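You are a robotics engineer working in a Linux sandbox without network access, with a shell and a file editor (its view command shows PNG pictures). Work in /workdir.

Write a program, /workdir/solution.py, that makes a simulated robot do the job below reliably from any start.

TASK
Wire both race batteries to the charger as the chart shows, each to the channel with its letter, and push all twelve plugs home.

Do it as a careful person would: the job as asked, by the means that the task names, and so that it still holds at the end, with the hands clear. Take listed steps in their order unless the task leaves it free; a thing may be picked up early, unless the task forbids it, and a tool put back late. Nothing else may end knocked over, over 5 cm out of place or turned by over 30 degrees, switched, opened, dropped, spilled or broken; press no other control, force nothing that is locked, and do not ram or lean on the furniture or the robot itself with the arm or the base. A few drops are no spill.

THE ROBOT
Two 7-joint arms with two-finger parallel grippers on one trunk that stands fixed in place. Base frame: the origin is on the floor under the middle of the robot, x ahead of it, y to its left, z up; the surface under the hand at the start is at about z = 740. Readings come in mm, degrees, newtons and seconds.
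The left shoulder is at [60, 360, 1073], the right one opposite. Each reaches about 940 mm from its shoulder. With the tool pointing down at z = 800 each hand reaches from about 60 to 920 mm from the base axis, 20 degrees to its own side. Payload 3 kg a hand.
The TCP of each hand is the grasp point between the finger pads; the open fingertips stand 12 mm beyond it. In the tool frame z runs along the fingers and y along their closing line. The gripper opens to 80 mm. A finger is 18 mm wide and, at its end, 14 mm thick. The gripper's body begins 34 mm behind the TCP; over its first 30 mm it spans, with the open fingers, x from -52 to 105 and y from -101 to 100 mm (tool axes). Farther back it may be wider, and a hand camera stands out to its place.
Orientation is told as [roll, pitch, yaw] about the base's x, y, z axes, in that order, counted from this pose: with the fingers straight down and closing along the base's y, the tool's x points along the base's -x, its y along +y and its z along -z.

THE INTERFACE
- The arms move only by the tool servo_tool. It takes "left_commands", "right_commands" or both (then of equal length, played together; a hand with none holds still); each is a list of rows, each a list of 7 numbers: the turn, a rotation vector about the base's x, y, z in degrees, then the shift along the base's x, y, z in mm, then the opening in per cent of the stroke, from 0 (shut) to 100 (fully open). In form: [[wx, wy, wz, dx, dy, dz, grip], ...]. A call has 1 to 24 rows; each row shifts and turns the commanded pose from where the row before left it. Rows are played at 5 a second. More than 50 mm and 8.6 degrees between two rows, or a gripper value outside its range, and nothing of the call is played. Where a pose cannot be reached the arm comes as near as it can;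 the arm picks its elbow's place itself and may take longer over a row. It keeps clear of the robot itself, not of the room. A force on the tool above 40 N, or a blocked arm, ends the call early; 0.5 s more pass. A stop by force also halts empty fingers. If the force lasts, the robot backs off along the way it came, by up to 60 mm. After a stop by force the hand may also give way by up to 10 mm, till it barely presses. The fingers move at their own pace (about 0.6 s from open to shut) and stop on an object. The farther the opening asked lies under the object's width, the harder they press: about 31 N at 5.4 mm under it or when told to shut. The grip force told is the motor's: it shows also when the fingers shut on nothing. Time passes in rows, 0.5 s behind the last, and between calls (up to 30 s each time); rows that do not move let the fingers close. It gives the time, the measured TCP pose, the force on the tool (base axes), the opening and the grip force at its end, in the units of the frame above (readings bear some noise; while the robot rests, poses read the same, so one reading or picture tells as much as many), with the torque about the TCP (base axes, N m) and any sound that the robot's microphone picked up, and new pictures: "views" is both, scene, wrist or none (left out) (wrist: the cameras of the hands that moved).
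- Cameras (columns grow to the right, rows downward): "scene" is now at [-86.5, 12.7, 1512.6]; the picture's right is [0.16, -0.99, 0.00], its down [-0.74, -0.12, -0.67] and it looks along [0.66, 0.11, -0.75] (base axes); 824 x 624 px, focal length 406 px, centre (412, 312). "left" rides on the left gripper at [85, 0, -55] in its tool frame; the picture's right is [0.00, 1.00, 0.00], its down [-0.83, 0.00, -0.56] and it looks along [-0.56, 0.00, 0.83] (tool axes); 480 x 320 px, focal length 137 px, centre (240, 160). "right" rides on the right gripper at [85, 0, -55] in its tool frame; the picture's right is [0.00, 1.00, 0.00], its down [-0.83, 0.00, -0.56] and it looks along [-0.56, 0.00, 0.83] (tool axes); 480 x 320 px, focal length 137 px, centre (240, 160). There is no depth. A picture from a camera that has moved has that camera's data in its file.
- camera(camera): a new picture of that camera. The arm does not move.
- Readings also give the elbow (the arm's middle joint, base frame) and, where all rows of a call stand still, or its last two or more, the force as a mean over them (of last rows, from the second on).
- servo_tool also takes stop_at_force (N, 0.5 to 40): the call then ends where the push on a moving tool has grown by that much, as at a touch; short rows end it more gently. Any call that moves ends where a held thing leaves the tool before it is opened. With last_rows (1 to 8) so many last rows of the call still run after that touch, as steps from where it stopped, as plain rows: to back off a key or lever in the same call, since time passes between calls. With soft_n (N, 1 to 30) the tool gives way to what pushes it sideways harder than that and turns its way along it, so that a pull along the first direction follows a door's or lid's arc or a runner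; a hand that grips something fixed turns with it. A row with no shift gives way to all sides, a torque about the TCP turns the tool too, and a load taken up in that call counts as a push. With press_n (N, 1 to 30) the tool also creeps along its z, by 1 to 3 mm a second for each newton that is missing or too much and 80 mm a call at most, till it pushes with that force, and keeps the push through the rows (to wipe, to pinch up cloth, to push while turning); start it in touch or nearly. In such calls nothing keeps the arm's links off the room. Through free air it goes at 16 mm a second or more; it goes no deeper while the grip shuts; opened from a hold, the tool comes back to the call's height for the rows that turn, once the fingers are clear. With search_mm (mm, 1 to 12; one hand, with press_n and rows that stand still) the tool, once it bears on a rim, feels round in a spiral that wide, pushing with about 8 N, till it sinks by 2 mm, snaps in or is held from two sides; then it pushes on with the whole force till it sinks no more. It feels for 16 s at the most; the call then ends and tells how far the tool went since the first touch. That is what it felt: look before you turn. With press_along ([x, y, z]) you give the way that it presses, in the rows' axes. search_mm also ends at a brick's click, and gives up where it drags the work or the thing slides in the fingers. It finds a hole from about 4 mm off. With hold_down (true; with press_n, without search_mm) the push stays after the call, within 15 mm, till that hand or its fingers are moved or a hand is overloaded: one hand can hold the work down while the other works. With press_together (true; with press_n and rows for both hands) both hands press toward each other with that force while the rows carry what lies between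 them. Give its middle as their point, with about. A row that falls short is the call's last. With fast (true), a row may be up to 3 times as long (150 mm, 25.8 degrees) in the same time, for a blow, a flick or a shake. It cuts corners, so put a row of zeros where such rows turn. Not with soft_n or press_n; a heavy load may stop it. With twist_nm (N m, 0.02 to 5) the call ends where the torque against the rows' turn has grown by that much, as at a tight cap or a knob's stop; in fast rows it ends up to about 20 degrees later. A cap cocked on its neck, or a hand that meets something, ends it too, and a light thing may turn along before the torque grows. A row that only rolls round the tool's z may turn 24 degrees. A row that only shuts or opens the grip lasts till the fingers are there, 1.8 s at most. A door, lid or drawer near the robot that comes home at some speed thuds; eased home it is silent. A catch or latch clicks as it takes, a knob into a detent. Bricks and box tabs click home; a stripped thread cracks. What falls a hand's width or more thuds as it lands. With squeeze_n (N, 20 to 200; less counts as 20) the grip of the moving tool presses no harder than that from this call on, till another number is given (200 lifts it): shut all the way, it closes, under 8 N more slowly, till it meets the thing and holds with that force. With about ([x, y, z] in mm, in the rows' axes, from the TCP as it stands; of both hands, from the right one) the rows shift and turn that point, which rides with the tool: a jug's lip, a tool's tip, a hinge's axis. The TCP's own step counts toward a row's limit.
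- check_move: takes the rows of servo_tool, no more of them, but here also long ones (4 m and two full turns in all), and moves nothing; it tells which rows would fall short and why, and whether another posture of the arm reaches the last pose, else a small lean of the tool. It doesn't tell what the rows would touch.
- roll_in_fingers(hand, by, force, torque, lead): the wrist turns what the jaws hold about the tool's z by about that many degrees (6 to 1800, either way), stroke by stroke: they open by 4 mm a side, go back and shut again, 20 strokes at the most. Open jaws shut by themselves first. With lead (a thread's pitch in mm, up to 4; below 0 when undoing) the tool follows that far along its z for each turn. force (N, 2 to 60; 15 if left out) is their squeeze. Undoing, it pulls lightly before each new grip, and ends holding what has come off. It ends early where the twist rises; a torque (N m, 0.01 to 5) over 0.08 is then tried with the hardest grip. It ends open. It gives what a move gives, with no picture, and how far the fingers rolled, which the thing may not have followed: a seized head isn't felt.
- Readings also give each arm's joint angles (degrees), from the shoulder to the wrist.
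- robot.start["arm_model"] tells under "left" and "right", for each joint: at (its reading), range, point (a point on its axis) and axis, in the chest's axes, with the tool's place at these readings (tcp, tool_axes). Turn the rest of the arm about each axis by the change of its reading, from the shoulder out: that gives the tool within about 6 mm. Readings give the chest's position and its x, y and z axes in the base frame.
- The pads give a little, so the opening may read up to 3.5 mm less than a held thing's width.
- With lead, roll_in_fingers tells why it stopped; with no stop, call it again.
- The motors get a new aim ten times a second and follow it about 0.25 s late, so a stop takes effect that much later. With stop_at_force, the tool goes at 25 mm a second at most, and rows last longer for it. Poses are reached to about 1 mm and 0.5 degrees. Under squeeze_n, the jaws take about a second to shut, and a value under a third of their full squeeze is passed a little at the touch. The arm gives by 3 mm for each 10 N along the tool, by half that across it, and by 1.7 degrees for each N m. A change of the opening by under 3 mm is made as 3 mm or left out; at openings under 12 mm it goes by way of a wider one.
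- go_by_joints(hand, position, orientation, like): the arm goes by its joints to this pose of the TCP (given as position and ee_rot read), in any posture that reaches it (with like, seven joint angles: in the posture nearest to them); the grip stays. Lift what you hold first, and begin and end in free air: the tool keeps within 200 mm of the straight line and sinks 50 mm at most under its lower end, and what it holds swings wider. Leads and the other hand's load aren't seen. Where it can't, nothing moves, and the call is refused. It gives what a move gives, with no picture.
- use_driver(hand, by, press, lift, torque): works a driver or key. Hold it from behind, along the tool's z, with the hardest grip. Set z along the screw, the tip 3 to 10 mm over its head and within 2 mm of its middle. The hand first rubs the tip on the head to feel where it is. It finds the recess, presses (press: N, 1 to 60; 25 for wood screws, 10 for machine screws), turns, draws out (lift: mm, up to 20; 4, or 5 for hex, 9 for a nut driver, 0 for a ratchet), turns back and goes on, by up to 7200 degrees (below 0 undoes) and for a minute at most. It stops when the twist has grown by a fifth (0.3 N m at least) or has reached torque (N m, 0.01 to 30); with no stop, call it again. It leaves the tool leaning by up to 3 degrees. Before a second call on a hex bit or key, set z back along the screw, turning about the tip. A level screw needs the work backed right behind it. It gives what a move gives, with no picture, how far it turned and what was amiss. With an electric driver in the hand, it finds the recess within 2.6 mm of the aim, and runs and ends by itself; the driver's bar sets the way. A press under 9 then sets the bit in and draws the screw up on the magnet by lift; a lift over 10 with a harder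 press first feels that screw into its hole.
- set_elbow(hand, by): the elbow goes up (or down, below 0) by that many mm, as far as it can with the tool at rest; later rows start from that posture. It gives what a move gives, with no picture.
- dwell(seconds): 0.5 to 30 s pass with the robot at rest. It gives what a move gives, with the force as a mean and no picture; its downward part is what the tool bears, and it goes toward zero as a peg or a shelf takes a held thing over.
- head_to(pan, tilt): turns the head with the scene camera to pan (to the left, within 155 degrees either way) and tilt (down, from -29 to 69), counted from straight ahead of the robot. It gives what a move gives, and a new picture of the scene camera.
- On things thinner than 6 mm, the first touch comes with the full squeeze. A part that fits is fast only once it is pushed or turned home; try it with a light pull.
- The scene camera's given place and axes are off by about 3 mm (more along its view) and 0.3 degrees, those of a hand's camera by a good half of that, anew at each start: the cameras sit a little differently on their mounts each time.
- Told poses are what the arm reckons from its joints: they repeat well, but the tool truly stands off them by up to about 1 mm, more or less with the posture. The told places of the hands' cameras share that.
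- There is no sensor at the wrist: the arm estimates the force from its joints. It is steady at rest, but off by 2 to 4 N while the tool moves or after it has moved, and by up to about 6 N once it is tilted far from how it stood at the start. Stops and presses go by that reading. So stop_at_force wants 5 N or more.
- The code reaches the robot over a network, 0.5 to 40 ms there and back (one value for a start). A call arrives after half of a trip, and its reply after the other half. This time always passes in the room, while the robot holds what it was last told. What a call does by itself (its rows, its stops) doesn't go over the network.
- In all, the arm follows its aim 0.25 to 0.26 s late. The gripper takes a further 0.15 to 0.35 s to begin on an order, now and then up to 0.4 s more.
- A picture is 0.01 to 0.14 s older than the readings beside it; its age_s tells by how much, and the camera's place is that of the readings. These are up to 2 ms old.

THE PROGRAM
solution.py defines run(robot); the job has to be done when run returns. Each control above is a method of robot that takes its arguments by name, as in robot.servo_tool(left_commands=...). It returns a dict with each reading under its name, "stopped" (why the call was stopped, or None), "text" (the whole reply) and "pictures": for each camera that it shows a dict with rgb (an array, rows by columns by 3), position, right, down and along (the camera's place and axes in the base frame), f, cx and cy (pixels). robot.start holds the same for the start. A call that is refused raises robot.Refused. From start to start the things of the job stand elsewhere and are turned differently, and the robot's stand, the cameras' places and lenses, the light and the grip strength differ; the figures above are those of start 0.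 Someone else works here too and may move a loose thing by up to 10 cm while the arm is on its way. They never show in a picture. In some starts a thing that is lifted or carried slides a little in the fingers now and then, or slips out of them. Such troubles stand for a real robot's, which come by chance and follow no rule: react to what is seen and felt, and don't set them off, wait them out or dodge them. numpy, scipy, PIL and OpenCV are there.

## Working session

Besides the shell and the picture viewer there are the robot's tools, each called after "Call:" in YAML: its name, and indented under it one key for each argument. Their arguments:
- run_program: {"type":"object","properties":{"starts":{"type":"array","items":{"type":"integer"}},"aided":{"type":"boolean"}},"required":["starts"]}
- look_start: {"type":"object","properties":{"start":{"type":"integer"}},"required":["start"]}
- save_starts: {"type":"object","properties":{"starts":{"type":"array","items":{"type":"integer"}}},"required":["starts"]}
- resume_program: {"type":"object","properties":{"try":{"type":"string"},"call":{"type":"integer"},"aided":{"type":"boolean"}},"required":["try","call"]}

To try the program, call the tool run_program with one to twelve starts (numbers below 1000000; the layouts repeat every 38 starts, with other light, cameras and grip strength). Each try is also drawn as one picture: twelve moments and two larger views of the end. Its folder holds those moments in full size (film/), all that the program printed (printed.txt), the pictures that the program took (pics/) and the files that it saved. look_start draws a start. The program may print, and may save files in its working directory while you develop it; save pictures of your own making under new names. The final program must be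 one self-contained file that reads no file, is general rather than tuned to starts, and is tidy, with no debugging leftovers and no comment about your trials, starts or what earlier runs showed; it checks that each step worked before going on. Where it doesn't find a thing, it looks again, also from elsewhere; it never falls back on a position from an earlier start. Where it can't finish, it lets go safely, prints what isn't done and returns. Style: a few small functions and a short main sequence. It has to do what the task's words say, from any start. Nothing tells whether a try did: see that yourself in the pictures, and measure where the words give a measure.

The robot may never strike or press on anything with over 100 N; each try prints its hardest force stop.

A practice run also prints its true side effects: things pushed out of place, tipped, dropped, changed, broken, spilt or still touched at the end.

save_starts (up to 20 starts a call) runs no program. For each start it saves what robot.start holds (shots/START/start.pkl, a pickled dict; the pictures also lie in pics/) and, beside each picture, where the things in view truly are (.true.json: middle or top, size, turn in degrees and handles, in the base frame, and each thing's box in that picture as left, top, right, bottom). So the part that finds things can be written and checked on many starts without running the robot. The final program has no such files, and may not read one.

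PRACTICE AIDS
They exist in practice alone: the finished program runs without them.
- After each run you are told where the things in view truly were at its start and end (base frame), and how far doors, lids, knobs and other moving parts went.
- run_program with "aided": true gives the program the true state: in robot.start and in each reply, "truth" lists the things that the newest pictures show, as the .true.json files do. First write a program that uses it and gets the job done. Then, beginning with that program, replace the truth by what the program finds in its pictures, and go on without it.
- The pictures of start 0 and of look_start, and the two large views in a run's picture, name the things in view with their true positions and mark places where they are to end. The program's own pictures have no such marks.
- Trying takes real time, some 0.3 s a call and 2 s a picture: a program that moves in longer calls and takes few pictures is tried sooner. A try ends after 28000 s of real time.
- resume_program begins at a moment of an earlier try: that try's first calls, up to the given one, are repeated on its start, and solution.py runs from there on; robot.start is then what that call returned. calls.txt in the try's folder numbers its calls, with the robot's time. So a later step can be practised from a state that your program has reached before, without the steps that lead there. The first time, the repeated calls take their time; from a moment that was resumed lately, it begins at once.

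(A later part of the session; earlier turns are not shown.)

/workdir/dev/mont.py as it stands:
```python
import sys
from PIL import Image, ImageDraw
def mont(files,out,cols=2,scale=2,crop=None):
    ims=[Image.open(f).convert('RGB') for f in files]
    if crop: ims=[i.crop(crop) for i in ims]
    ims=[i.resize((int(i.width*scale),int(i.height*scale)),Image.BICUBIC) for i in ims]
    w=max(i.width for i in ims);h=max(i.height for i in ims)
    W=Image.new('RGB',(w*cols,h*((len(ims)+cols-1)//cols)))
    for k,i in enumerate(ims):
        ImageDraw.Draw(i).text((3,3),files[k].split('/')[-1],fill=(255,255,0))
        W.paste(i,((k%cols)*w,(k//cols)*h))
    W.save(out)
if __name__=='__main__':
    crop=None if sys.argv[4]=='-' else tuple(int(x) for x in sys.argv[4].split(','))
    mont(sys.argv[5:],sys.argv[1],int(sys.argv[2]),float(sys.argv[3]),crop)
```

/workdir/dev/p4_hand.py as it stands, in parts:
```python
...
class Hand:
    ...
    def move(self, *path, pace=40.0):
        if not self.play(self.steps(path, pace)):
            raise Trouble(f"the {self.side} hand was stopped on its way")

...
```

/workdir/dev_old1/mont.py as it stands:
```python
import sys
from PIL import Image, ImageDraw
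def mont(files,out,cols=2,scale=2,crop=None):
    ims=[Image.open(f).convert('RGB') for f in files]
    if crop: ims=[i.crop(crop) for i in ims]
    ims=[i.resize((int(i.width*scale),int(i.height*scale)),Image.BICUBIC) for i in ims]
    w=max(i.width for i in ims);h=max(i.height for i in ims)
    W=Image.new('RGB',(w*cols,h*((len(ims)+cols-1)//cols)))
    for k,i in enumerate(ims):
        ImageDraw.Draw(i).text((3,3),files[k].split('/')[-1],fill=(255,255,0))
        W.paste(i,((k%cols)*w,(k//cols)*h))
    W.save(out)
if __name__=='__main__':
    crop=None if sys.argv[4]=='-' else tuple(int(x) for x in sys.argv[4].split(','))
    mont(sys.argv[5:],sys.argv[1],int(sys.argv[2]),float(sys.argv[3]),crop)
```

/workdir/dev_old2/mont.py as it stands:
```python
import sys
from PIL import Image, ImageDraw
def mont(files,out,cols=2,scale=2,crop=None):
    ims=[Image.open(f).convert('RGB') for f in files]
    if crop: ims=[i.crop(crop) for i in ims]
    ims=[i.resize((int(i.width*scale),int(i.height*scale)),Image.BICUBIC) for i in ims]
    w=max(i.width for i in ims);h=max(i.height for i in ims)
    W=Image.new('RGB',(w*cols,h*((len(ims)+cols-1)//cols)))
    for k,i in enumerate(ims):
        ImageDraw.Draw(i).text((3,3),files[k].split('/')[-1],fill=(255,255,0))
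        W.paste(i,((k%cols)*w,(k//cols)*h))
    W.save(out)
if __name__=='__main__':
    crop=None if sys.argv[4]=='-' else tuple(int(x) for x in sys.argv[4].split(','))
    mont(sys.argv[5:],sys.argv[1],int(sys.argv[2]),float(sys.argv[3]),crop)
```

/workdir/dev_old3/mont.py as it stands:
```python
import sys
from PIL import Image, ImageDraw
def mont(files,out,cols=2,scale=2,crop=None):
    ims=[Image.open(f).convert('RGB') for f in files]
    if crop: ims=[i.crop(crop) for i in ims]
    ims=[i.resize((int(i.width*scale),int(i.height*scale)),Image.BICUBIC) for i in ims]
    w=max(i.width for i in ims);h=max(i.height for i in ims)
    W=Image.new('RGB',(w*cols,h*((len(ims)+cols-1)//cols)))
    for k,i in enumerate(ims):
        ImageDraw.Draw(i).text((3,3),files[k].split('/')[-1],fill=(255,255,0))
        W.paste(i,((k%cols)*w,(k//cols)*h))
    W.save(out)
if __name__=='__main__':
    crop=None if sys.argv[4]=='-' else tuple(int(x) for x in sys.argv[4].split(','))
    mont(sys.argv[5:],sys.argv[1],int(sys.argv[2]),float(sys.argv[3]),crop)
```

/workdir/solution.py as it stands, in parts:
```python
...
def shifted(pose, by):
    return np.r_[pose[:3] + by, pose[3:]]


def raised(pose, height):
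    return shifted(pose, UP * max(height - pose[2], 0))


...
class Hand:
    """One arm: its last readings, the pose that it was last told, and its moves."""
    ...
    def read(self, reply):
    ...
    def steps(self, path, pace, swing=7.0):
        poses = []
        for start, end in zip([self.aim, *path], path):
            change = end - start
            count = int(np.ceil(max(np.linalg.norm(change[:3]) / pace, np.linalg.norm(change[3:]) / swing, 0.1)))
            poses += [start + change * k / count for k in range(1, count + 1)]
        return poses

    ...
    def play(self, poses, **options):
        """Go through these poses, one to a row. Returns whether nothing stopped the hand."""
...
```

```bash
cd /workdir; cat > dev/log.sh <<'EOF'
#!/bin/bash
# compact log of a run: dev/log.sh NAME [width] [extra pattern to drop]
sed -e 's/np.float64//g; s/, 0.0, 0, 0.0)/)/g; s/False/F/g; s/True/T/g; s/array(//g; s/  */ /g; s/heard None //; s/row [0-9]* (\(left\|right\) hand): //; s/it sank and bears again.*; th[e]* /sank /; s/\.\([] ]\)/\1/g; s/\[ /[/g; s/ p-\?0 / /g; s/truth-want //' runs/$1/printed.txt | grep -v '^ *$' | grep -v '^ see#[0-9]* [0-9.]* *$' | grep -v "^ step\|^options\|^survey\|^ hold\|sank${3:+\|$3}" | uniq | cut -c1-${2:-170}
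EOF
dev/log.sh 019_start1 190 '^follow' | head -50; echo; dev/log.sh 019_start3 150 '^follow'| head -60
```

```text
 see#1 33.9 r 0.84 (-113 216 6) h-90 e(0 2 0) | r 0.92 (-71 216 5) h-90 e(-0 1 0) | b 0.71 (124 215 5) h-89 e(-0 1 0) | b 0.73 (83 215 5) h-89 e(-0 1 0) | w 0.98 (27 219 6) h-89 e(-0 1 0) | 
plan ('charger', 'A', 'white') (0, F) [18 28 40] [1 0 0] F
 see#2 38.5 w 0.92 (-15 218 6) h-89 p1 e(-0 1 1)
 gripped 42.7 11.2 [-0.1 0 0.4]
 ! left 46.7 heard thud [684.5 -6.8 832.3] [1.6 -1 -1 ]
 ! left 47.8 heard thud, thud [684.1 -6.5 787.5] [1.5 -0.6 -0.1]
 held: [1 -0 -0] tilt 91 yaw -89.0
 entered 55.9 depth 2.1 [-5.9 0.1 -0.6]
 searched 72.8 depth 3.1 [-5 7.3 5.5] [-8 -0.2 -3.8]
 pushed 79.8 F [6.5 5 7.3] 11.2
 held: [1 0 -0] tilt 91 yaw -89.0
 entered 86.1 depth 7.8 [-0.2 -0.1 -0.1]
 searched 103.6 depth 15.2 [7 8.1 6 ] [-7.6 -1.7 -3.8]
 pushed 104.3 F [7 8.1 6.3] 11.2
 held: [1 0 -0] tilt 91 yaw -89.0
 held: [1 0 1] tilt 92 yaw -89.0
white plug of A: the plug did not click home
 see#9 132.0 b 0.77 (115 209 5) h-88 e(0 1 0) | b 0.81 (69 216 5) h-86 e(0 1 0) | w 1.05 (20 213 6) h-19 e(-0 1 -2) | w 1.07 (-17 230 6) h-71 e(-0 0 -6)
plan ('charger', 'A', 'white') (0, F) [18 28 40] [0 0 0] F
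 see#10 136.6 w 0.97 (-17 230 12) h-70 e(0 0 1)
 gripped 141.6 10.2 [-0.6 -0 -2.5]
 held: [1 -0 4] tilt 100 yaw 160.0
 entered 153.8 depth -1.3 [-9.3 0.9 -1.1]
 searched 170.7 depth -0.1 [-8.1 2 0.5] [-6.8 -1.9 2.9]
 pushed 170.7 F [-8.1 2 0.5] 10.2
 held: [1 0 5] tilt 100 yaw 171.0
 held: [1 0 4] tilt 100 yaw 171.0
 entered 175.2 depth -0.2 [-8.2 0.8 0.6]
 searched 192.2 depth 1.5 [-6.5 1.8 -4.9] [-8.2 1.1 0.4]
 pushed 192.2 F [-6.5 1.8 -4.9] 10.2
 held: [1 -0 4] tilt 100 yaw 176.0
 held: [1 0 4] tilt 100 yaw 177.0
white plug of A: the plug did not click home
 see#17 216.4 b 0.74 (113 210 5) h-88 e(-0 1 -1) | b 0.80 (67 217 5) h-86 e(-0 1 0) | w 1.01 (0 227 6) h-44 e(-0 1 -1) | w 0.83 (-16 221 5) h-79 e(-1 1 -4)
white plug of A: the plug lies where it cannot be gripped
 see#18 228.7 b 0.79 (113 210 5) h-88 e(-0 1 -1) | b 0.83 (67 217 5) h-85 e(-0 1 0) | w 1.06 (0 227 6) h-44 e(-0 1 -1) | w 0.85 (-16 221 5) h-79 e(-1 0 -4)
plan ('charger', 'A', 'black') (0, F) [18 60 40] [0 0 0] F
 see#19 233.0 b 0.85 (67 217 5) h-86 e(-0 1 -0)
 gripped 237.9 11.2 [-0.5 0 0.6]
 held: [1 0 -0] tilt 90 yaw -90.0
 entered 254.0 depth 7.2 [-6.8 0.1 0.1]
 pushed 258.2 T [-1 0 0.2] 11.2
 see#22 275.4 b 0.80 (78 199 5) h7 e(-1 0 0) | w 0.50 (-40 172 5) h-88 e(-1 1 -2) | w 0.92 (-7 212 6) h-23 e(-2 1 -5)
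plan ('A', 'A', 'black') (0, F, -8, 0, 0.0) [-73 212 17] [-0 0 -8] T
 see#23 282.6 b 0.87 (79 199 4) h7 p1 e(0 -0 -2)
 see#24 302.1 b 0.91 (-66 212 5) h42 e(-1 -0 -1) | w 0.63 (-40 174 5) h-89 e(-0 0 -2) | w 0.92 (-9 214 5) h-29 e(-3 0 -5)
 unreachable left hand would fall short: row 7, 8 (row 7: joint 2, 5 at its end (1 is at the shoulder); short by 3.0 mm and
 unreachable left hand would fall short: row 9 (row 9: joint 2, 5 at its end (1 is at the shoulder); short by 32.0 mm and 1
 unreachable left hand would fall short: row 7, 8 (row 7: joint 5 at its end (1 is at the shoulder); short by 17.0 mm and 1
 unreachable left hand would fall short: row 9 (row 9: joint 2, 5 at its end (1 is at the shoulder); short by 86.0 mm and 1

 see#1 34.8 r 0.87 (-72 216 6) h-91 e(1 3 1) | r 0.73 (-113 216 6) h-90 e(2 3 1) | b 0.76 (124 216 5) h-90 e(1 2 1) | b 0.81 (83 215 5) h-90 e(1 1 1) 
plan ('charger', 'A', 'white') (0, F) [18 28 40] [-0 0 0] F
 see#2 39.5 w 0.89 (-16 218 6) h-90 p1 e(1 2 1)
 gripped 44.7 11.3 [0.5 -0 0.1]
 held: [0 -1 -1] tilt 92 yaw -90.0
 entered 57.4 depth 0.6 [-7.4 -0.8 -0.4]
 searched 67.4 depth 3.9 [-4.1 -1.6 -0.1] [-2.5 0.6 -0.4]
 pushed 71.1 T [0.7 -1.6 0.2] 11.3
 see#5 89.1 r 0.85 (-72 217 5) h-90 e(1 3 1) | r 0.69 (-114 216 5) h-90 e(1 2 1) | b 0.78 (124 217 5) h-89 e(1 2 1) | b 0.83 (81 216 6) h-90 e(1 2 1) 
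plan ('A', 'A', 'white') (28, F, 0.0, -10, 3) [-86 73 46] [90 59 0] F
 see#6 96.3 w 0.47 (6 197 5) h10 p1 e(1 1 -0)
 gripped 100.2 11.3 [0.2 -0 -0.2]
 held: [-0 -1 2] tilt 6 yaw 2.0
 entered 110.6 depth 2.5 [0.3 0.6 5.5]
 searched 122.7 depth 6.3 [-2.2 -3.7 1.7] [0.4 1.9 3.2]
 pushed 129.3 F [-1.6 -3.9 0.9] 11.1
 held: [-0 -0 3] tilt 8 yaw 0.0
 held: [-1 0 3] tilt 8 yaw 0.0
 entered 135.7 depth 3.1 [-0.1 -0.1 4.9]
 searched 148.9 depth 6.5 [-0.1 -2.9 1.5] [1.9 -0.8 4.8]
 pushed 154.9 F [-0.5 -3.2 0.6] 11.1
 held: [-0 0 3] tilt 9 yaw 0.0
 held: [-0 0 3] tilt 8 yaw 0.0
white plug of A: the plug did not click home
 see#13 178.4 r 0.87 (-72 216 5) h-90 e(1 3 1) | r 0.71 (-113 216 5) h-90 e(1 2 1) | b 0.74 (124 216 5) h-90 e(1 2 1) | b 0.78 (83 215 5) h-90 e(1 1 1
plan ('A', 'A', 'white') (0, F, -8, 0, 0.0) [-2 212 17] [-0 0 -8] T
 see#14 185.9 w 0.54 (10 193 9) h21 p22 e(-0 1 -1)
 see#15 204.8 r 0.86 (-72 216 6) h-90 e(1 2 1) | r 0.74 (-113 216 5) h-90 e(1 2 1) | b 0.76 (124 215 5) h-90 e(1 1 1) | b 0.81 (83 215 5) h-90 e(1 1 1
plan ('A', 'A', 'white') (0, F, -8, 0, 0.0) [7 202 17] [-0 0 -8] T
 see#16 212.4 w 0.53 (-1 205 7) h28 p14 e(-0 1 -3)
 see#18 237.3 r 0.85 (-71 216 6) h-90 e(1 3 1) | r 0.73 (-113 216 6) h-90 e(1 2 0) | b 0.73 (124 215 5) h-90 e(1 1 1) | b 0.76 (82 216 5) h-90 e(1 2 1
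plan ('charger', 'A', 'black') (0, F) [18 60 40] [-0 0 0] F
 see#19 241.8 b 0.91 (83 216 5) h-90 p-1 e(1 2 0)
 gripped 246.8 11.3 [0.1 0 0.1]
 held: [1 -1 -0] tilt 91 yaw -91.0
 entered 262.2 depth 8.6 [-5.4 -0.9 -0.8]
 pushed 266.6 T [-0 -1 -0.6] 11.3
 see#22 284.8 r 0.90 (-71 216 5) h-90 e(1 2 1) | r 0.72 (-113 216 5) h-90 e(1 2 1) | b 0.82 (69 204 5) h14 e(0 1 1) | w 0.94 (8 178 6) h22 e(-1 -1 -4)
plan ('A', 'A', 'black') (0, F, -8, 0, 0.0) [-2 212 17] [-0 0 -8] T
 see#23 292.4 b 0.84 (69 204 5) h14 p2 e(1 1 1)
 see#24 311.1 r 0.89 (-71 216 5) h-90 e(1 2 1) | r 0.73 (-113 216 5) h-90 e(1 2 1) | b 0.97 (3 207 5) h21 e(1 1 1) | w 0.94 (10 175 5) h25 e(0 -1 -4)
plan ('A', 'A', 'black') (15, F, -8, 0, 0.0) [-15 212 19] [-0 -15 -8] T
 see#25 318.7 b 0.74 (3 207 3) h21 p-4 e(1 1 -1)
 see#26 337.1 r 0.85 (-71 216 5) h-90 e(2 3 1) | r 0.74 (-113 216 5) h-90 e(2 2 1) | b 0.96 (-7 210 5) h24 e(1 1 0) | w 0.85 (9 173 5) h25 e(-1 -1 -4)
 unreachable left hand would fall short: row 8, 9 (row 8: joint 5 at its end (1 is at the shoulder); short by 11.0 mm and 9
 unreachable left hand would fall short: row 9 (row 9: joint 2, 5 at its end (1 is at the shoulder); short by 43.0 mm and 1
 unreachable left hand would fall short: row 8, 9 (row 8: joint 5 at its end (1 is at the shoulder); short by 15.0 mm and 1
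 unreachable left hand would fall short: row 8, 9 (row 8: joint 2, 5 at its end (1 is at the shoulder); short by 12.0 mm an
 unreachable left hand would fall short: row 9 (row 9: joint 2, 5 at its end (1 is at the shoulder); short by 43.0 mm and 1
plan ('A', 'A', 'black') (25, F, 0.0, -10, 0.0) [-95 35 42] [165 62 0] F
 see#27 344.9 b 0.57 (-7 209 4) h24 p-1 e(0 1 -2)
 gripped 350.1 11.3 [0.1 -0 -0.4]
 held: [0 -1 -1] tilt 3 yaw 72.0
 entered 365.0 depth 7.1 [-0.1 -0.7 6.9]
 pushed 370.9 T [-0.6 -0.4 0.9] 11.3
 see#30 393.8 r 0.82 (-114 215 6) h-91 e(1 2 1) | r 0.84 (-72 216 5) h-90 e(1 2 1) | w 0.92 (9 172 6) h24 e(-1 -1 -4)
plan ('charger', 'A', 'red') (0, F) [18 92 40] [-0 0 0] F
 see#31 398.4 r 0.94 (-113 216 6) h-90 e(1 2 1)
 gripped 403.5 11.3 [-0.1 0 0.6]
 held: [2 -0 -1] tilt 90 yaw -91.0
```

```bash
cd /workdir; cat dev/moved.py; sed -n '38,56p' runs/019_start1/calls.txt | cut -c1-200; ls runs/019_start1/film; for k in 1 2 3 4 5 6 7 8; do echo "$k: $(grep -h 'thud' runs/019_start$k/printed.txt | cut -c1-60 | tr '\n' ' ')"; done
```

```text
import pickle,glob,sys,re,numpy as np
for run in sys.argv[1:]:
    log=open(f'runs/{run}/printed.txt').read(); T={int(a):float(b) for a,b in re.findall(r'see#(\d+) ([\d.]+)',log)}
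    last={}; print(run)
    for f in sorted(glob.glob(f'runs/{run}/see*.pkl')):
        n=int(f[-7:-4]); d=pickle.load(open(f,'rb')); y0=d['parts']['charger'][0][1]
        for t in d['all'] or []:
            if t['name'].endswith('lead'):
                k=(t['name'].split()[0],'A' if t['centre'][1]>y0 else 'B'); c=np.array(t['centre'])
                if abs(c[1]-y0)<170: continue
                if k in last and np.linalg.norm(c-last[k][0])>4: print('  ',k,'t',last[k][1],'->',T.get(n),(c-last[k][0]).round(),'top',t['top_z'])
                last[k]=(c,T.get(n))
38 53.1 s servo_tool
39 55.9 s servo_tool
40 72.8 s servo_tool
41 73.5 s servo_tool
42 74.2 s servo_tool
43 74.9 s servo_tool
44 75.6 s servo_tool
45 76.3 s servo_tool
46 77.0 s servo_tool
47 77.7 s servo_tool
48 78.4 s servo_tool
49 79.1 s servo_tool
50 79.8 s servo_tool
51 79.8 s camera
52 81.8 s servo_tool
53 81.8 s camera
54 82.5 s servo_tool
55 83.2 s servo_tool
56 86.1 s servo_tool
00_0s.png
01_18s.png
02_47s.png
03_78s.png
04_113s.png
05_136s.png
06_192s.png
07_232s.png
08_275s.png
09_328s.png
10_409s.png
11_464s.png
1:   ! left 46.7 heard thud  [684.5  -6.8 832.3] [ 1.6 -1.  -1.   ! left 47.8 heard thud, thud  [684.1  -6.5 787.5] [ 1.5 -0 
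2: 
3: 
4: 
5: 
6: 
7: 
8: 
```

```bash
cd /workdir; sed -n '26,38p' runs/019_start1/calls.txt | tr '\n' ';'; python3 dev/moved.py 019_start4 019_start5 019_start8 019_start2| head -30; python3 dev/mont.py v/m.png 2 0.8 - runs/019_start1/see002.jpg runs/019_start1/see003.jpg runs/019_start1/film/02_47s.png runs/019_start1/see004.jpg
```

```text
26 38.5 s servo_tool;27 38.5 s camera;28 39.6 s servo_tool;29 40.3 s servo_tool;30 41.8 s servo_tool;31 42.7 s servo_tool;32 46.7 s servo_tool;33 47.8 s servo_tool;34 48.6 s servo_tool;35 49.4 s servo_tool;36 49.4 s camera;37 51.5 s servo_tool;38 53.1 s servo_tool;019_start4
   ('red', 'A') t 40.1 -> 50.9 [-8. -6. -1.] top 755.0
   ('white', 'A') t 40.1 -> 50.9 [-27. -39.   0.] top 755.0
   ('black', 'A') t 40.1 -> 50.9 [-20.   3.   0.] top 754.0
   ('white', 'B') t 40.1 -> 50.9 [-87.  14.   0.] top 756.0
   ('white', 'B') t 89.0 -> 106.8 [ -3. -11.   0.] top 756.0
019_start5
   ('black', 'B') t 40.3 -> 51.4 [-4.  1.  0.] top 754.0
   ('red', 'B') t 40.3 -> 51.4 [-17.   6.   0.] top 754.0
   ('white', 'B') t 40.3 -> 51.4 [-12.   9.   0.] top 754.0
   ('red', 'A') t 177.2 -> 194.7 [9. 1. 0.] top 756.0
   ('black', 'A') t 165.7 -> 236.1 [-55. -34.   0.] top 756.0
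019_start8
   ('red', 'A') t 40.6 -> 52.4 [-9.  4.  0.] top 755.0
019_start2
```

View /workdir/v/m.png

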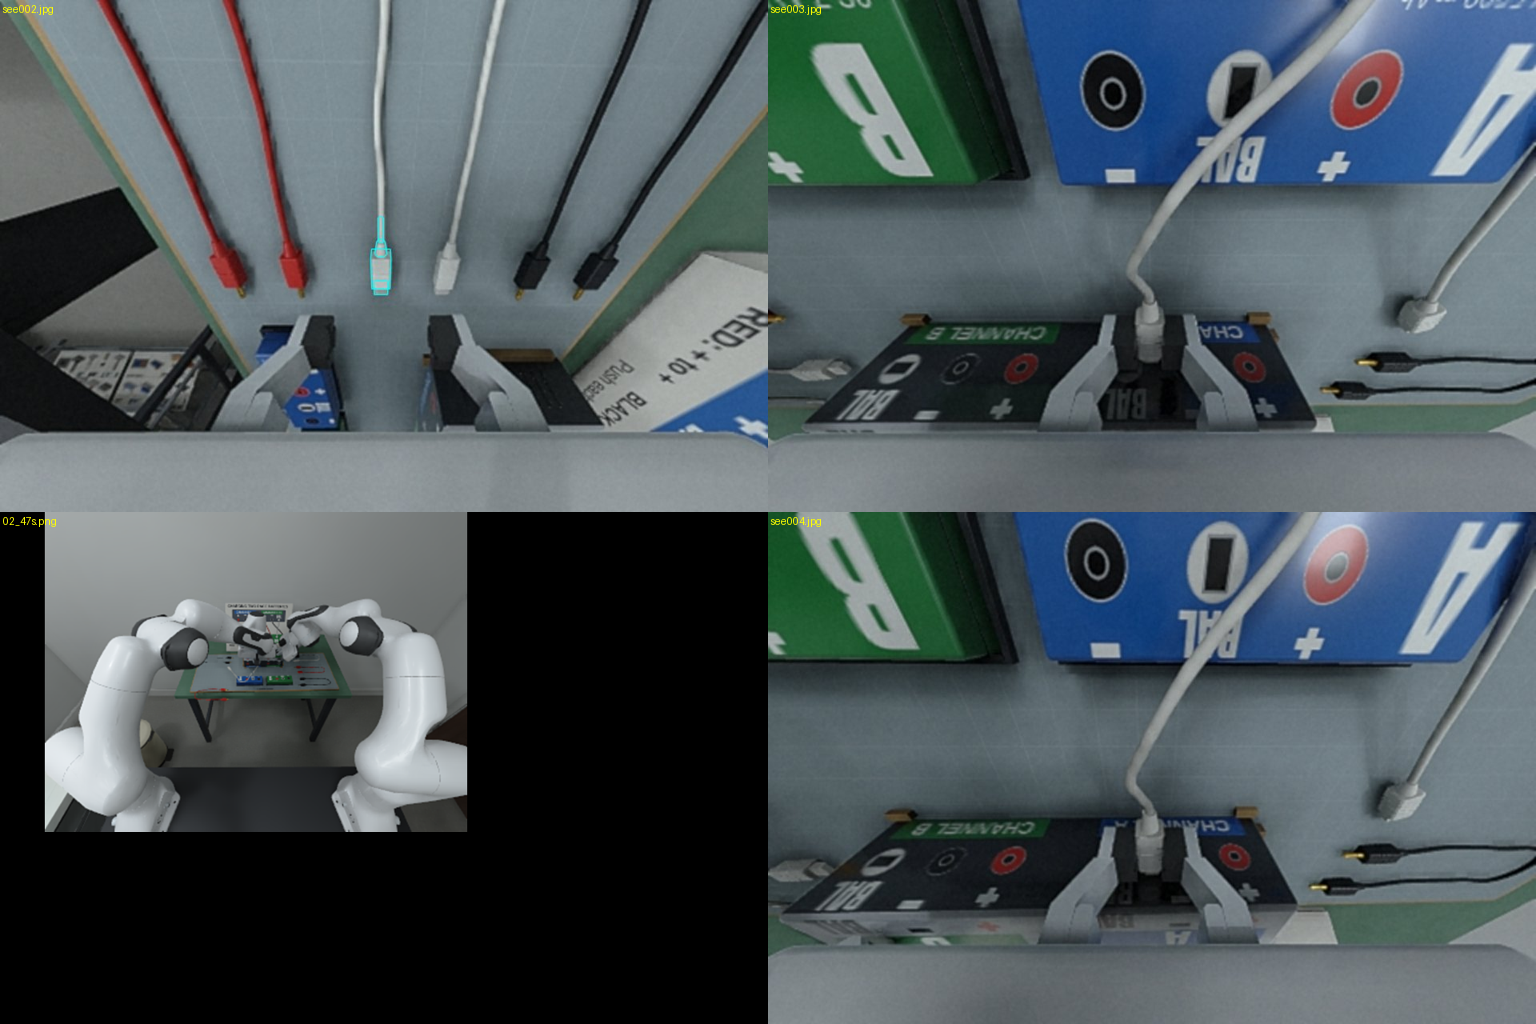

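```bash
cd /workdir; cat > dev/mk.py <<'EOF'
"""python3 dev/mk.py exp.py : library + an experiment's run()"""
import sys,glob
src=''.join(open(f).read() for f in sorted(glob.glob('/workdir/dev/p[1-9]_*.py')))+open('/workdir/dev/dbg.py').read()+'OPTIONS=[]\n'+open(sys.argv[1]).read()
compile(src,'solution.py','exec'); open('/workdir/solution.py','w').write(src)
EOF
cat > dev/e9.py <<'EOF'
def run(robot):
    h=Hand(robot,'left'); h.grip=0.0
    last={}
    def state(tag):
        r=robot.servo_tool(left_commands=[[0,0,0,0,0,0,0]]) if 0 else None
        T=robot.camera(camera='scene')['truth']
        L=[(t['name'][0]+('A' if t['centre'][1]>-30 else 'B'),np.array(t['centre']),t.get('top_z')) for t in T if t['name'].endswith('lead')]
        print(tag,h.clock,h.at.round(),h.force,[(k,(c-last[k]).round().tolist(),z) for k,c,z in L if k in last and np.linalg.norm(c-last[k])>1.5],flush=True)
        last.update({k:c for k,c,z in L})
    state('start')
    lifted=raised(h.aim,834.3); over=np.array([684.5,-6.8,833.5,0.8,0,0])
    P=h.steps([lifted,shifted(lifted,[-15,0,0]),over],25.0)
    for i in range(0,len(P),3):
        h.play(P[i:i+3]); state(i)
    robot.dwell(seconds=2); state('end')
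EOF
python3 dev/mk.py dev/e9.py
```

```text
(no output)
```

Call:
resume_program:
  try: "019_start1"
  call: 31
  aided: true

```text
start 1: the program ran to its end; ended at 52 s after 15 calls; force stops 0; side effects: duo balance lead a x is still touched; picture: runs/020_start1/film.png
truly, at the start (base frame, mm): red lead middle [588.0, 271.0, 752.0]; red plug middle [569.0, 177.0, 754.0], turned -179.0 degrees; red plug middle [611.0, 178.0, 754.0], turned -179.0 degrees; white lead middle [686.0, 272.0, 752.0]; white plug middle [667.0, 181.0, 754.0], turned -179.0 degrees; white plug middle [709.0, 182.0, 754.0], turned -179.0 degrees; black lead middle [784.0, 274.0, 752.0]; black plug middle [765.0, 180.0, 754.0], turned -179.0 degrees; black plug middle [807.0, 180.0, 754.0], turned -179.0 degrees; black lead middle [597.0, -345.0, 752.0]; black plug middle [574.0, -252.0, 754.0], turned 1.0 degrees; black plug middle [616.0, -251.0, 754.0], turned 1.0 degrees; red lead middle [695.0, -344.0, 752.0]; red plug middle [672.0, -251.0, 754.0], turned 1.0 degrees; red plug middle [714.0, -250.0, 754.0], turned 1.0 degrees; white lead middle [792.0, -343.0, 752.0]
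truly, at the end (base frame, mm): red lead middle [586.0, 271.0, 752.0]; red plug middle [568.0, 177.0, 754.0], turned 179.0 degrees; red plug middle [584.0, 182.0, 754.0], turned 160.0 degrees; white lead middle [556.0, -6.0, 751.0]; white plug middle [685.0, -7.0, 826.0], turned -90.0 degrees; white plug middle [510.0, -9.0, 612.0], turned 0.0 degrees; black lead middle [784.0, 274.0, 752.0]; black plug middle [765.0, 180.0, 754.0], turned -179.0 degrees; black plug middle [807.0, 180.0, 754.0], turned -179.0 degrees; black lead middle [597.0, -345.0, 752.0]; black plug middle [574.0, -252.0, 754.0], turned 1.0 degrees; black plug middle [616.0, -251.0, 754.0], turned 1.0 degrees; red lead middle [695.0, -344.0, 752.0]; red plug middle [672.0, -251.0, 754.0], turned 1.0 degrees; red plug middle [714.0, -250.0, 754.0], turned 1.0 degrees; white lead middle [792.0, -343.0, 752.0]
start 42.7 [666. 182. 761.] [ 0.9 -0.3 -0.6] []
0 43.8 [666. 183. 834.] [ 2.  -0.6 -0.6] [('wA', [-7.0, -3.0, 28.0], 827.0)]
3 45.0 [657. 153. 834.] [ 2.3 -1.5 -0.2] [('wA', [-37.0, -25.0, 2.0], 827.0)]
6 46.1 [664. 110. 834.] [1.7 0.2 0.6] [('wA', [-27.0, -55.0, -2.0], 827.0)]
9 47.2 [671.  66. 833.] [ 1.3 -1.7 -0.4] [('wA', [-3.0, -35.0, 2.0], 826.0)]
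12 48.4 [679.  23. 833.] [ 1.5  0.3 -0.1] [('wA', [3.0, -54.0, -6.0], 826.0)]
15 49.5 [684.  -7. 833.] [ 2.   0.8 -2.2] [('rA', [-2.0, 0.0, 0.0], 755.0), ('wA', [-40.0, -53.0, 14.0], 826.0)]
end 49.5 [684.  -7. 833.] [ 2.   0.8 -2.2] [('wA', [-19.0, -53.0, -39.0], 826.0)]
```

```bash
cd /workdir; python3 dev/moved.py $(ls runs | grep '^01[78]_') 2>&1 | cut -c1-80 | head -70; python3 dev/mont.py v/m.png 4 1.2 280,170,600,400 runs/020_start1/pics/*scene.png; ls runs/020_start1/pics/*scene.png | wc -l
```

```text
017_start1
Traceback (most recent call last):
  File "/workdir/dev/moved.py", line 7, in <module>
    for t in d['all'] or []:
             ~^^^^^^^
KeyError: 'all'
8
```

View /workdir/v/m.png

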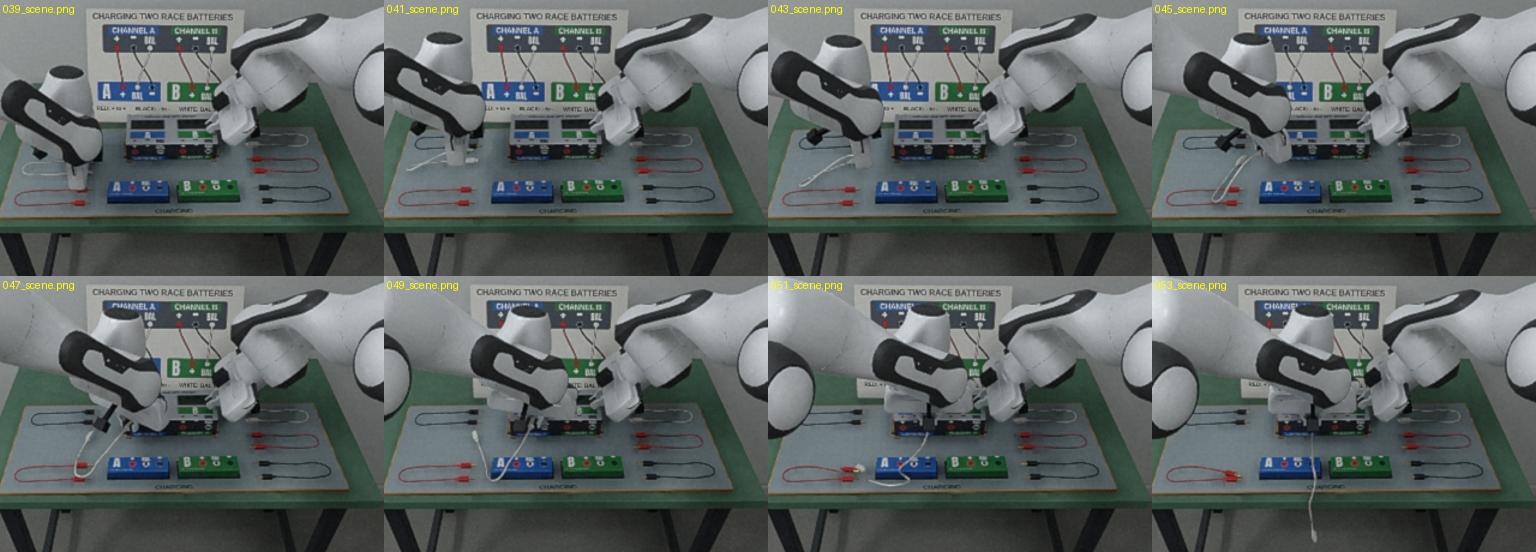

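```bash
cd /workdir; cat > dev/e9.py <<'EOF'
def run(robot):
    h=Hand(robot,'left'); h.grip=0.0; g=Hand(robot,'right'); g.grip=0.0
    last={}
    def state(tag):
        T=robot.camera(camera='scene')['truth']
        L=[(t['name'][0]+('A' if t['corners'][0][1]>-150 else 'B'),np.array(t['centre'])) for t in T if t['name'].endswith('lead')]
        W=[t['centre'] for t in T if t['name']=='white plug']
        print(tag,h.clock,h.at.round(),W,[(k,(c-last[k]).round().tolist()) for k,c in L if k in last and k!='wA' and np.linalg.norm(c-last[k])>1.5],flush=True)
        last.update({k:c for k,c in L})
    state('start')
    lifted=raised(h.aim,834.3); over=np.array([684.5,-6.8,833.5,0.8,0,0]); mid=0.45*lifted+0.55*over
    h.move(lifted,mid,pace=25.); state('mid')
    for i in range(4):
        P=h.steps([over],10.0,4.0)
        for j in range(0,len(P),3):
            h.play(P[j:j+3]); state((i,j))
        h.move(mid,pace=25.); state('back')
EOF
python3 dev/mk.py dev/e9.py
```

```text
(no output)
```

Call:
resume_program:
  try: "019_start1"
  call: 31
  aided: true

```text
start 1: the program ran to its end; ended at 70 s after 43 calls; force stops 0; side effects: duo balance lead a x is still touched; picture: runs/021_start1/film.png
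truly, at the start (base frame, mm): red lead middle [588.0, 271.0, 752.0]; red plug middle [569.0, 177.0, 754.0], turned -179.0 degrees; red plug middle [611.0, 178.0, 754.0], turned -179.0 degrees; white lead middle [686.0, 272.0, 752.0]; white plug middle [667.0, 181.0, 754.0], turned -179.0 degrees; white plug middle [709.0, 182.0, 754.0], turned -179.0 degrees; black lead middle [784.0, 274.0, 752.0]; black plug middle [765.0, 180.0, 754.0], turned -179.0 degrees; black plug middle [807.0, 180.0, 754.0], turned -179.0 degrees; black lead middle [597.0, -345.0, 752.0]; black plug middle [574.0, -252.0, 754.0], turned 1.0 degrees; black plug middle [616.0, -251.0, 754.0], turned 1.0 degrees; red lead middle [695.0, -344.0, 752.0]; red plug middle [672.0, -251.0, 754.0], turned 1.0 degrees; red plug middle [714.0, -250.0, 754.0], turned 1.0 degrees; white lead middle [792.0, -343.0, 752.0]
truly, at the end (base frame, mm): red lead middle [588.0, 271.0, 752.0]; red plug middle [569.0, 177.0, 754.0], turned -179.0 degrees; red plug middle [611.0, 178.0, 754.0], turned -179.0 degrees; white lead middle [610.0, 124.0, 780.0]; white plug middle [675.0, 80.0, 829.0], turned -130.0 degrees; white plug middle [690.0, 131.0, 755.0], turned 105.0 degrees; black lead middle [784.0, 274.0, 752.0]; black plug middle [765.0, 180.0, 754.0], turned -180.0 degrees; black plug middle [807.0, 180.0, 754.0], turned -180.0 degrees; black lead middle [597.0, -345.0, 752.0]; black plug middle [574.0, -252.0, 754.0], turned 1.0 degrees; black plug middle [616.0, -251.0, 754.0], turned 1.0 degrees; red lead middle [695.0, -344.0, 752.0]; red plug middle [672.0, -251.0, 754.0], turned 1.0 degrees; red plug middle [714.0, -250.0, 754.0], turned 1.0 degrees; white lead middle [792.0, -343.0,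 752.0]
start 42.7 [666. 182. 761.] [[667.0, 181.0, 754.0], [709.0, 182.0, 754.0]] []
mid 45.4 [676.  78. 833.] [[676.0, 78.0, 826.0], [711.0, 172.0, 756.0]] []
(0, 0) 46.5 [678.  55. 833.] [[679.0, 55.0, 826.0], [712.0, 168.0, 756.0]] []
(0, 3) 47.7 [680.  32. 834.] [[681.0, 31.0, 827.0], [712.0, 167.0, 756.0]] []
(0, 6) 48.8 [682.  10. 832.] [[682.0, 9.0, 825.0], [710.0, 165.0, 756.0]] []
(0, 9) 49.8 [684.  -7. 835.] [[685.0, -7.0, 828.0], [696.0, 158.0, 754.0]] []
back 51.6 [676.  78. 834.] [[676.0, 78.0, 827.0], [689.0, 171.0, 755.0]] []
(1, 0) 52.8 [678.  55. 834.] [[678.0, 55.0, 827.0], [688.0, 160.0, 754.0]] []
(1, 3) 53.9 [680.  32. 834.] [[681.0, 32.0, 827.0], [688.0, 155.0, 755.0]] []
(1, 6) 55.0 [682.  10. 834.] [[683.0, 10.0, 827.0], [691.0, 148.0, 756.0]] []
(1, 9) 56.0 [683.  -6. 834.] [[684.0, -6.0, 827.0], [690.0, 141.0, 756.0]] []
back 57.7 [675.  79. 835.] [[676.0, 79.0, 828.0], [684.0, 144.0, 756.0]] []
(2, 0) 58.8 [678.  57. 835.] [[678.0, 56.0, 828.0], [689.0, 138.0, 755.0]] []
(2, 3) 60.0 [680.  33. 835.] [[680.0, 33.0, 828.0], [690.0, 137.0, 755.0]] []
(2, 6) 61.1 [682.  10. 835.] [[682.0, 10.0, 828.0], [691.0, 129.0, 755.0]] []
(2, 9) 62.0 [682.  -6. 834.] [[683.0, -6.0, 828.0], [691.0, 127.0, 756.0]] []
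back 63.8 [674.  80. 836.] [[675.0, 79.0, 829.0], [690.0, 134.0, 755.0]] []
(3, 0) 64.9 [677.  58. 835.] [[678.0, 57.0, 828.0], [690.0, 134.0, 754.0]] []
(3, 3) 66.0 [678.  34. 835.] [[679.0, 34.0, 828.0], [690.0, 134.0, 754.0]] []
(3, 6) 67.2 [681.  10. 835.] [[682.0, 10.0, 828.0], [691.0, 125.0, 755.0]] []
(3, 9) 68.1 [682.  -5. 835.] [[683.0, -5.0, 828.0], [692.0, 124.0, 756.0]] []
back 69.8 [674.  80. 836.] [[675.0, 80.0, 829.0], [690.0, 131.0, 755.0]] []
```

```bash
cd /workdir; ls; ls dev; wc -l dev/p*.py dev/dbg.py; cat dev/p1_geo.py
```

```text
dev
dev_old1
dev_old2
dev_old3
pics
runs
shots
solution.py
start0
v
build.py
dbg.py
e1.py
e2.py
e3.py
e4.py
e5.py
e6.py
e7.py
e8.py
e9.py
geo.py
lib0.py
log.sh
mk.py
mont.py
moved.py
off.py
opts.py
p1_geo.py
p2_view.py
p3_plug.py
p4_hand.py
p5_plan.py
p6_task.py
t1.py
t2.py
t3.py
t_coarse.py
  190 dev/p1_geo.py
  176 dev/p2_view.py
  131 dev/p3_plug.py
  112 dev/p4_hand.py
  126 dev/p5_plan.py
  295 dev/p6_task.py
   54 dev/dbg.py
 1084 total
"""Wire two race batteries to the duo charger and push all twelve plugs home.

Each hand wires the battery on its own side. The charger ends go in first, while the other
hand holds the charger down; then the loose ends are taken with a leaning hand and stood
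upright in the battery. Lengths are in mm, angles in degrees and forces in newtons.
A tool pose is (x, y, z, yaw, pitch, roll); pitch turns the tool about the fingers' closing line.
"""
import itertools
from contextlib import contextmanager
from dataclasses import dataclass, replace

import cv2
import numpy as np
from scipy import ndimage
from scipy.optimize import least_squares, minimize
from scipy.spatial.transform import Rotation

UP = np.array([0.0, 0.0, 1.0])
COLOURS = ("red", "black", "white")

# The things of the job, each in its own frame.
TABLE_HEIGHT, BOARD_THICKNESS = 740.0, 9.0
SOCKET_HEIGHT = {"A": 25.0, "B": 25.0, "charger": 32.0}
BATTERY_SOCKETS = {"red": 32.0, "white": 0.0, "black": -32.0}
CHANNEL_SOCKETS = {"A": {"red": 92.0, "black": 60.0, "white": 28.0},
                   "B": {"red": -28.0, "black": -60.0, "white": -92.0}}
BATTERY_BOX = ((-24, -52, -25), (24, 88, 0))
TRAY_BOX = ((-30, -58, -25), (30, 94, -17))
CHARGER_BOX = ((0, -113, -32), (105, 113, 25))
CHOCK_BOX = ((-8, -124, -32), (112, 124, -22))
PLUG_BODY, PLUG_HALF_HEIGHT, PLUG_TAIL = 24.0, 5.5, 33.0
NOSE = {"red": 14.0, "black": 14.0, "white": 8.0}
CABLE_REACH = 265.0


class Trouble(Exception):
    """A step did not work."""


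# ---------------------------------------------------------------- geometry

def turn(yaw, pitch=0.0):
    """Rotation by pitch about y, then by yaw about z."""
    a, b = np.radians(yaw), np.radians(pitch)
    ca, sa, cb, sb = np.cos(a), np.sin(a), np.cos(b), np.sin(b)
    return np.array([[ca * cb, -sa, ca * sb], [sa * cb, ca, sa * sb], [-sb, 0.0, cb]])


def tool_axes(pose):
    return Rotation.from_euler("ZXY", pose[[3, 5, 4]], degrees=True).as_matrix() * [-1, 1, -1]


def wrap(angle):
    return (angle + 180.0) % 360.0 - 180.0


def shifted(pose, by):
    return np.r_[pose[:3] + by, pose[3:]]


def raised(pose, height):
    return shifted(pose, UP * max(height - pose[2], 0))


def backed(pose, by):
    """A pose drawn back along the fingers."""
    return shifted(pose, -by * tool_axes(pose)[:, 2])


def corners(low, high):
    return np.array(list(itertools.product(*zip(low, high))), float)


@dataclass
class Frame:
    """A place with a heading and a pitch. A plug's has its origin at the shoulder, x to the tip."""
    at: np.ndarray
    yaw: float = 0.0
    pitch: float = 0.0

    @property
    def axes(self):
        return turn(self.yaw, self.pitch)

    def outward(self, points):
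        return self.at + np.asarray(points, float) @ self.axes.T

    def inward(self, points):
        return (np.asarray(points, float) - self.at) @ self.axes


@dataclass
class Box:
    frame: Frame
    low: tuple
    high: tuple

    def distance(self, points):
        local = self.frame.inward(points)
        out = np.maximum(np.subtract(self.low, local), local - self.high)
        return np.linalg.norm(np.maximum(out, 0), axis=-1) + np.minimum(out.max(-1), 0)

    def corners(self):
        return self.frame.outward(corners(self.low, self.high))


def swivelled(plug, yaw, pitch=0.0):
    """A plug turned by these angles about the middle of its body."""
    middle = Frame(plug.outward([-PLUG_BODY / 2, 0, 0]), plug.yaw + yaw, plug.pitch + pitch)
    return replace(middle, at=middle.outward([PLUG_BODY / 2, 0, 0]))


def plug_box(plug, colour):
    return Box(plug, (-PLUG_TAIL, -6, -6), (NOSE[colour], 6, 6))


class Bench:
    """Where the batteries and the charger are, and which plugs are home."""

    def __init__(self, parts, home):
        self.parts, self.home = dict(parts), home

    @property
    def mat(self):
        return self.parts["A"].at[2] - SOCKET_HEIGHT["A"]

    @property
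    def safe(self):
        """A height at which a hand clears everything on the board."""
        return self.mat + 125.0

    @property
    def board(self):
        """The middle of the mat, reckoned from the two batteries."""
        a, b = self.parts["A"], self.parts["B"]
        middle = Frame((a.at + b.at) / 2, (a.yaw + b.yaw) / 2)
        return Frame(middle.outward([86, 18, -SOCKET_HEIGHT["A"]]), middle.yaw)

    def socket(self, part, letter, colour):
        """The frame that a plug has when it is home in this socket."""
        frame = self.parts[part]
        if part == "charger":
            return Frame(frame.outward([0, CHANNEL_SOCKETS[letter][colour], 0]), frame.yaw)
        return Frame(frame.outward([0, BATTERY_SOCKETS[colour], 0]), frame.yaw + 90, 90.0)

    def sockets(self, part):
        return [(part, letter, colour) for letter in "AB" for colour in COLOURS if part in (letter, "charger")]

    def bodies(self):
        charger = self.parts["charger"]
        return ([Box(self.parts[letter], *box) for letter in "AB" for box in (BATTERY_BOX, TRAY_BOX)]
                + [Box(charger, *CHARGER_BOX), Box(charger, *CHOCK_BOX)])

    def seated(self):
        return [Box(self.socket(*key), (-PLUG_TAIL, -6, -6), (0, 6, 6)) for key in self.home]

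    def chart(self):
        return Box(Frame(self.board.outward([178, 0, -BOARD_THICKNESS]), self.board.yaw, 22.0), (0, -280, 0), (150, 280, 330))

    def obstacles(self):
        table = Box(self.board, (-300, -600, -100), (400, 600, -BOARD_THICKNESS))
        board = Box(self.board, (-156, -400, -100), (156, 400, 0))
        return [table, board, self.chart()] + self.bodies() + self.seated()


def surface(low, high, step=8.0):
    """Points on the faces of a box."""
    lines = [np.linspace(a, b, int(np.ceil((b - a) / step)) + 1) for a, b in zip(low, high)]
    grid = np.stack(np.meshgrid(*lines, indexing="ij"), -1).reshape(-1, 3)
    return grid[np.any((grid == low) | (grid == high), axis=1)]


HAND_BODY = np.vstack([
    surface((-22, -102, -70), (22, 102, -35), 11), surface((-32, -102, -102), (32, 102, -70), 16),
    surface((-52, -35, -102), (-22, 35, -44), 12), surface((-50, -50, -210), (50, 50, -102), 25),
    Frame(np.array([84.5, 0, -55]), 0, -34).outward(surface((-13, -22, -22), (13, 22, 0))),
    surface((40, -8, -105), (90, 8, -85), 16)])
FINGER = np.vstack([surface((-9, 0, -6), (9, 14, 12), 5), surface((-10, 2, -20), (10, 21, -10)),
                    surface((-10, 4, -35), (10, 27, -24))])


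def finger_points(gap):
    finger = FINGER + [0, gap / 2, 0]
    return np.vstack([finger, finger * [1, -1, 1]])


def clearance(points, poses, boxes):
    """The least distance between tool points, carried through these poses, and the boxes."""
    world = np.vstack([pose[:3] + points @ tool_axes(pose).T for pose in poses])
    return min((box.distance(world).min() for box in boxes), default=np.inf)
```

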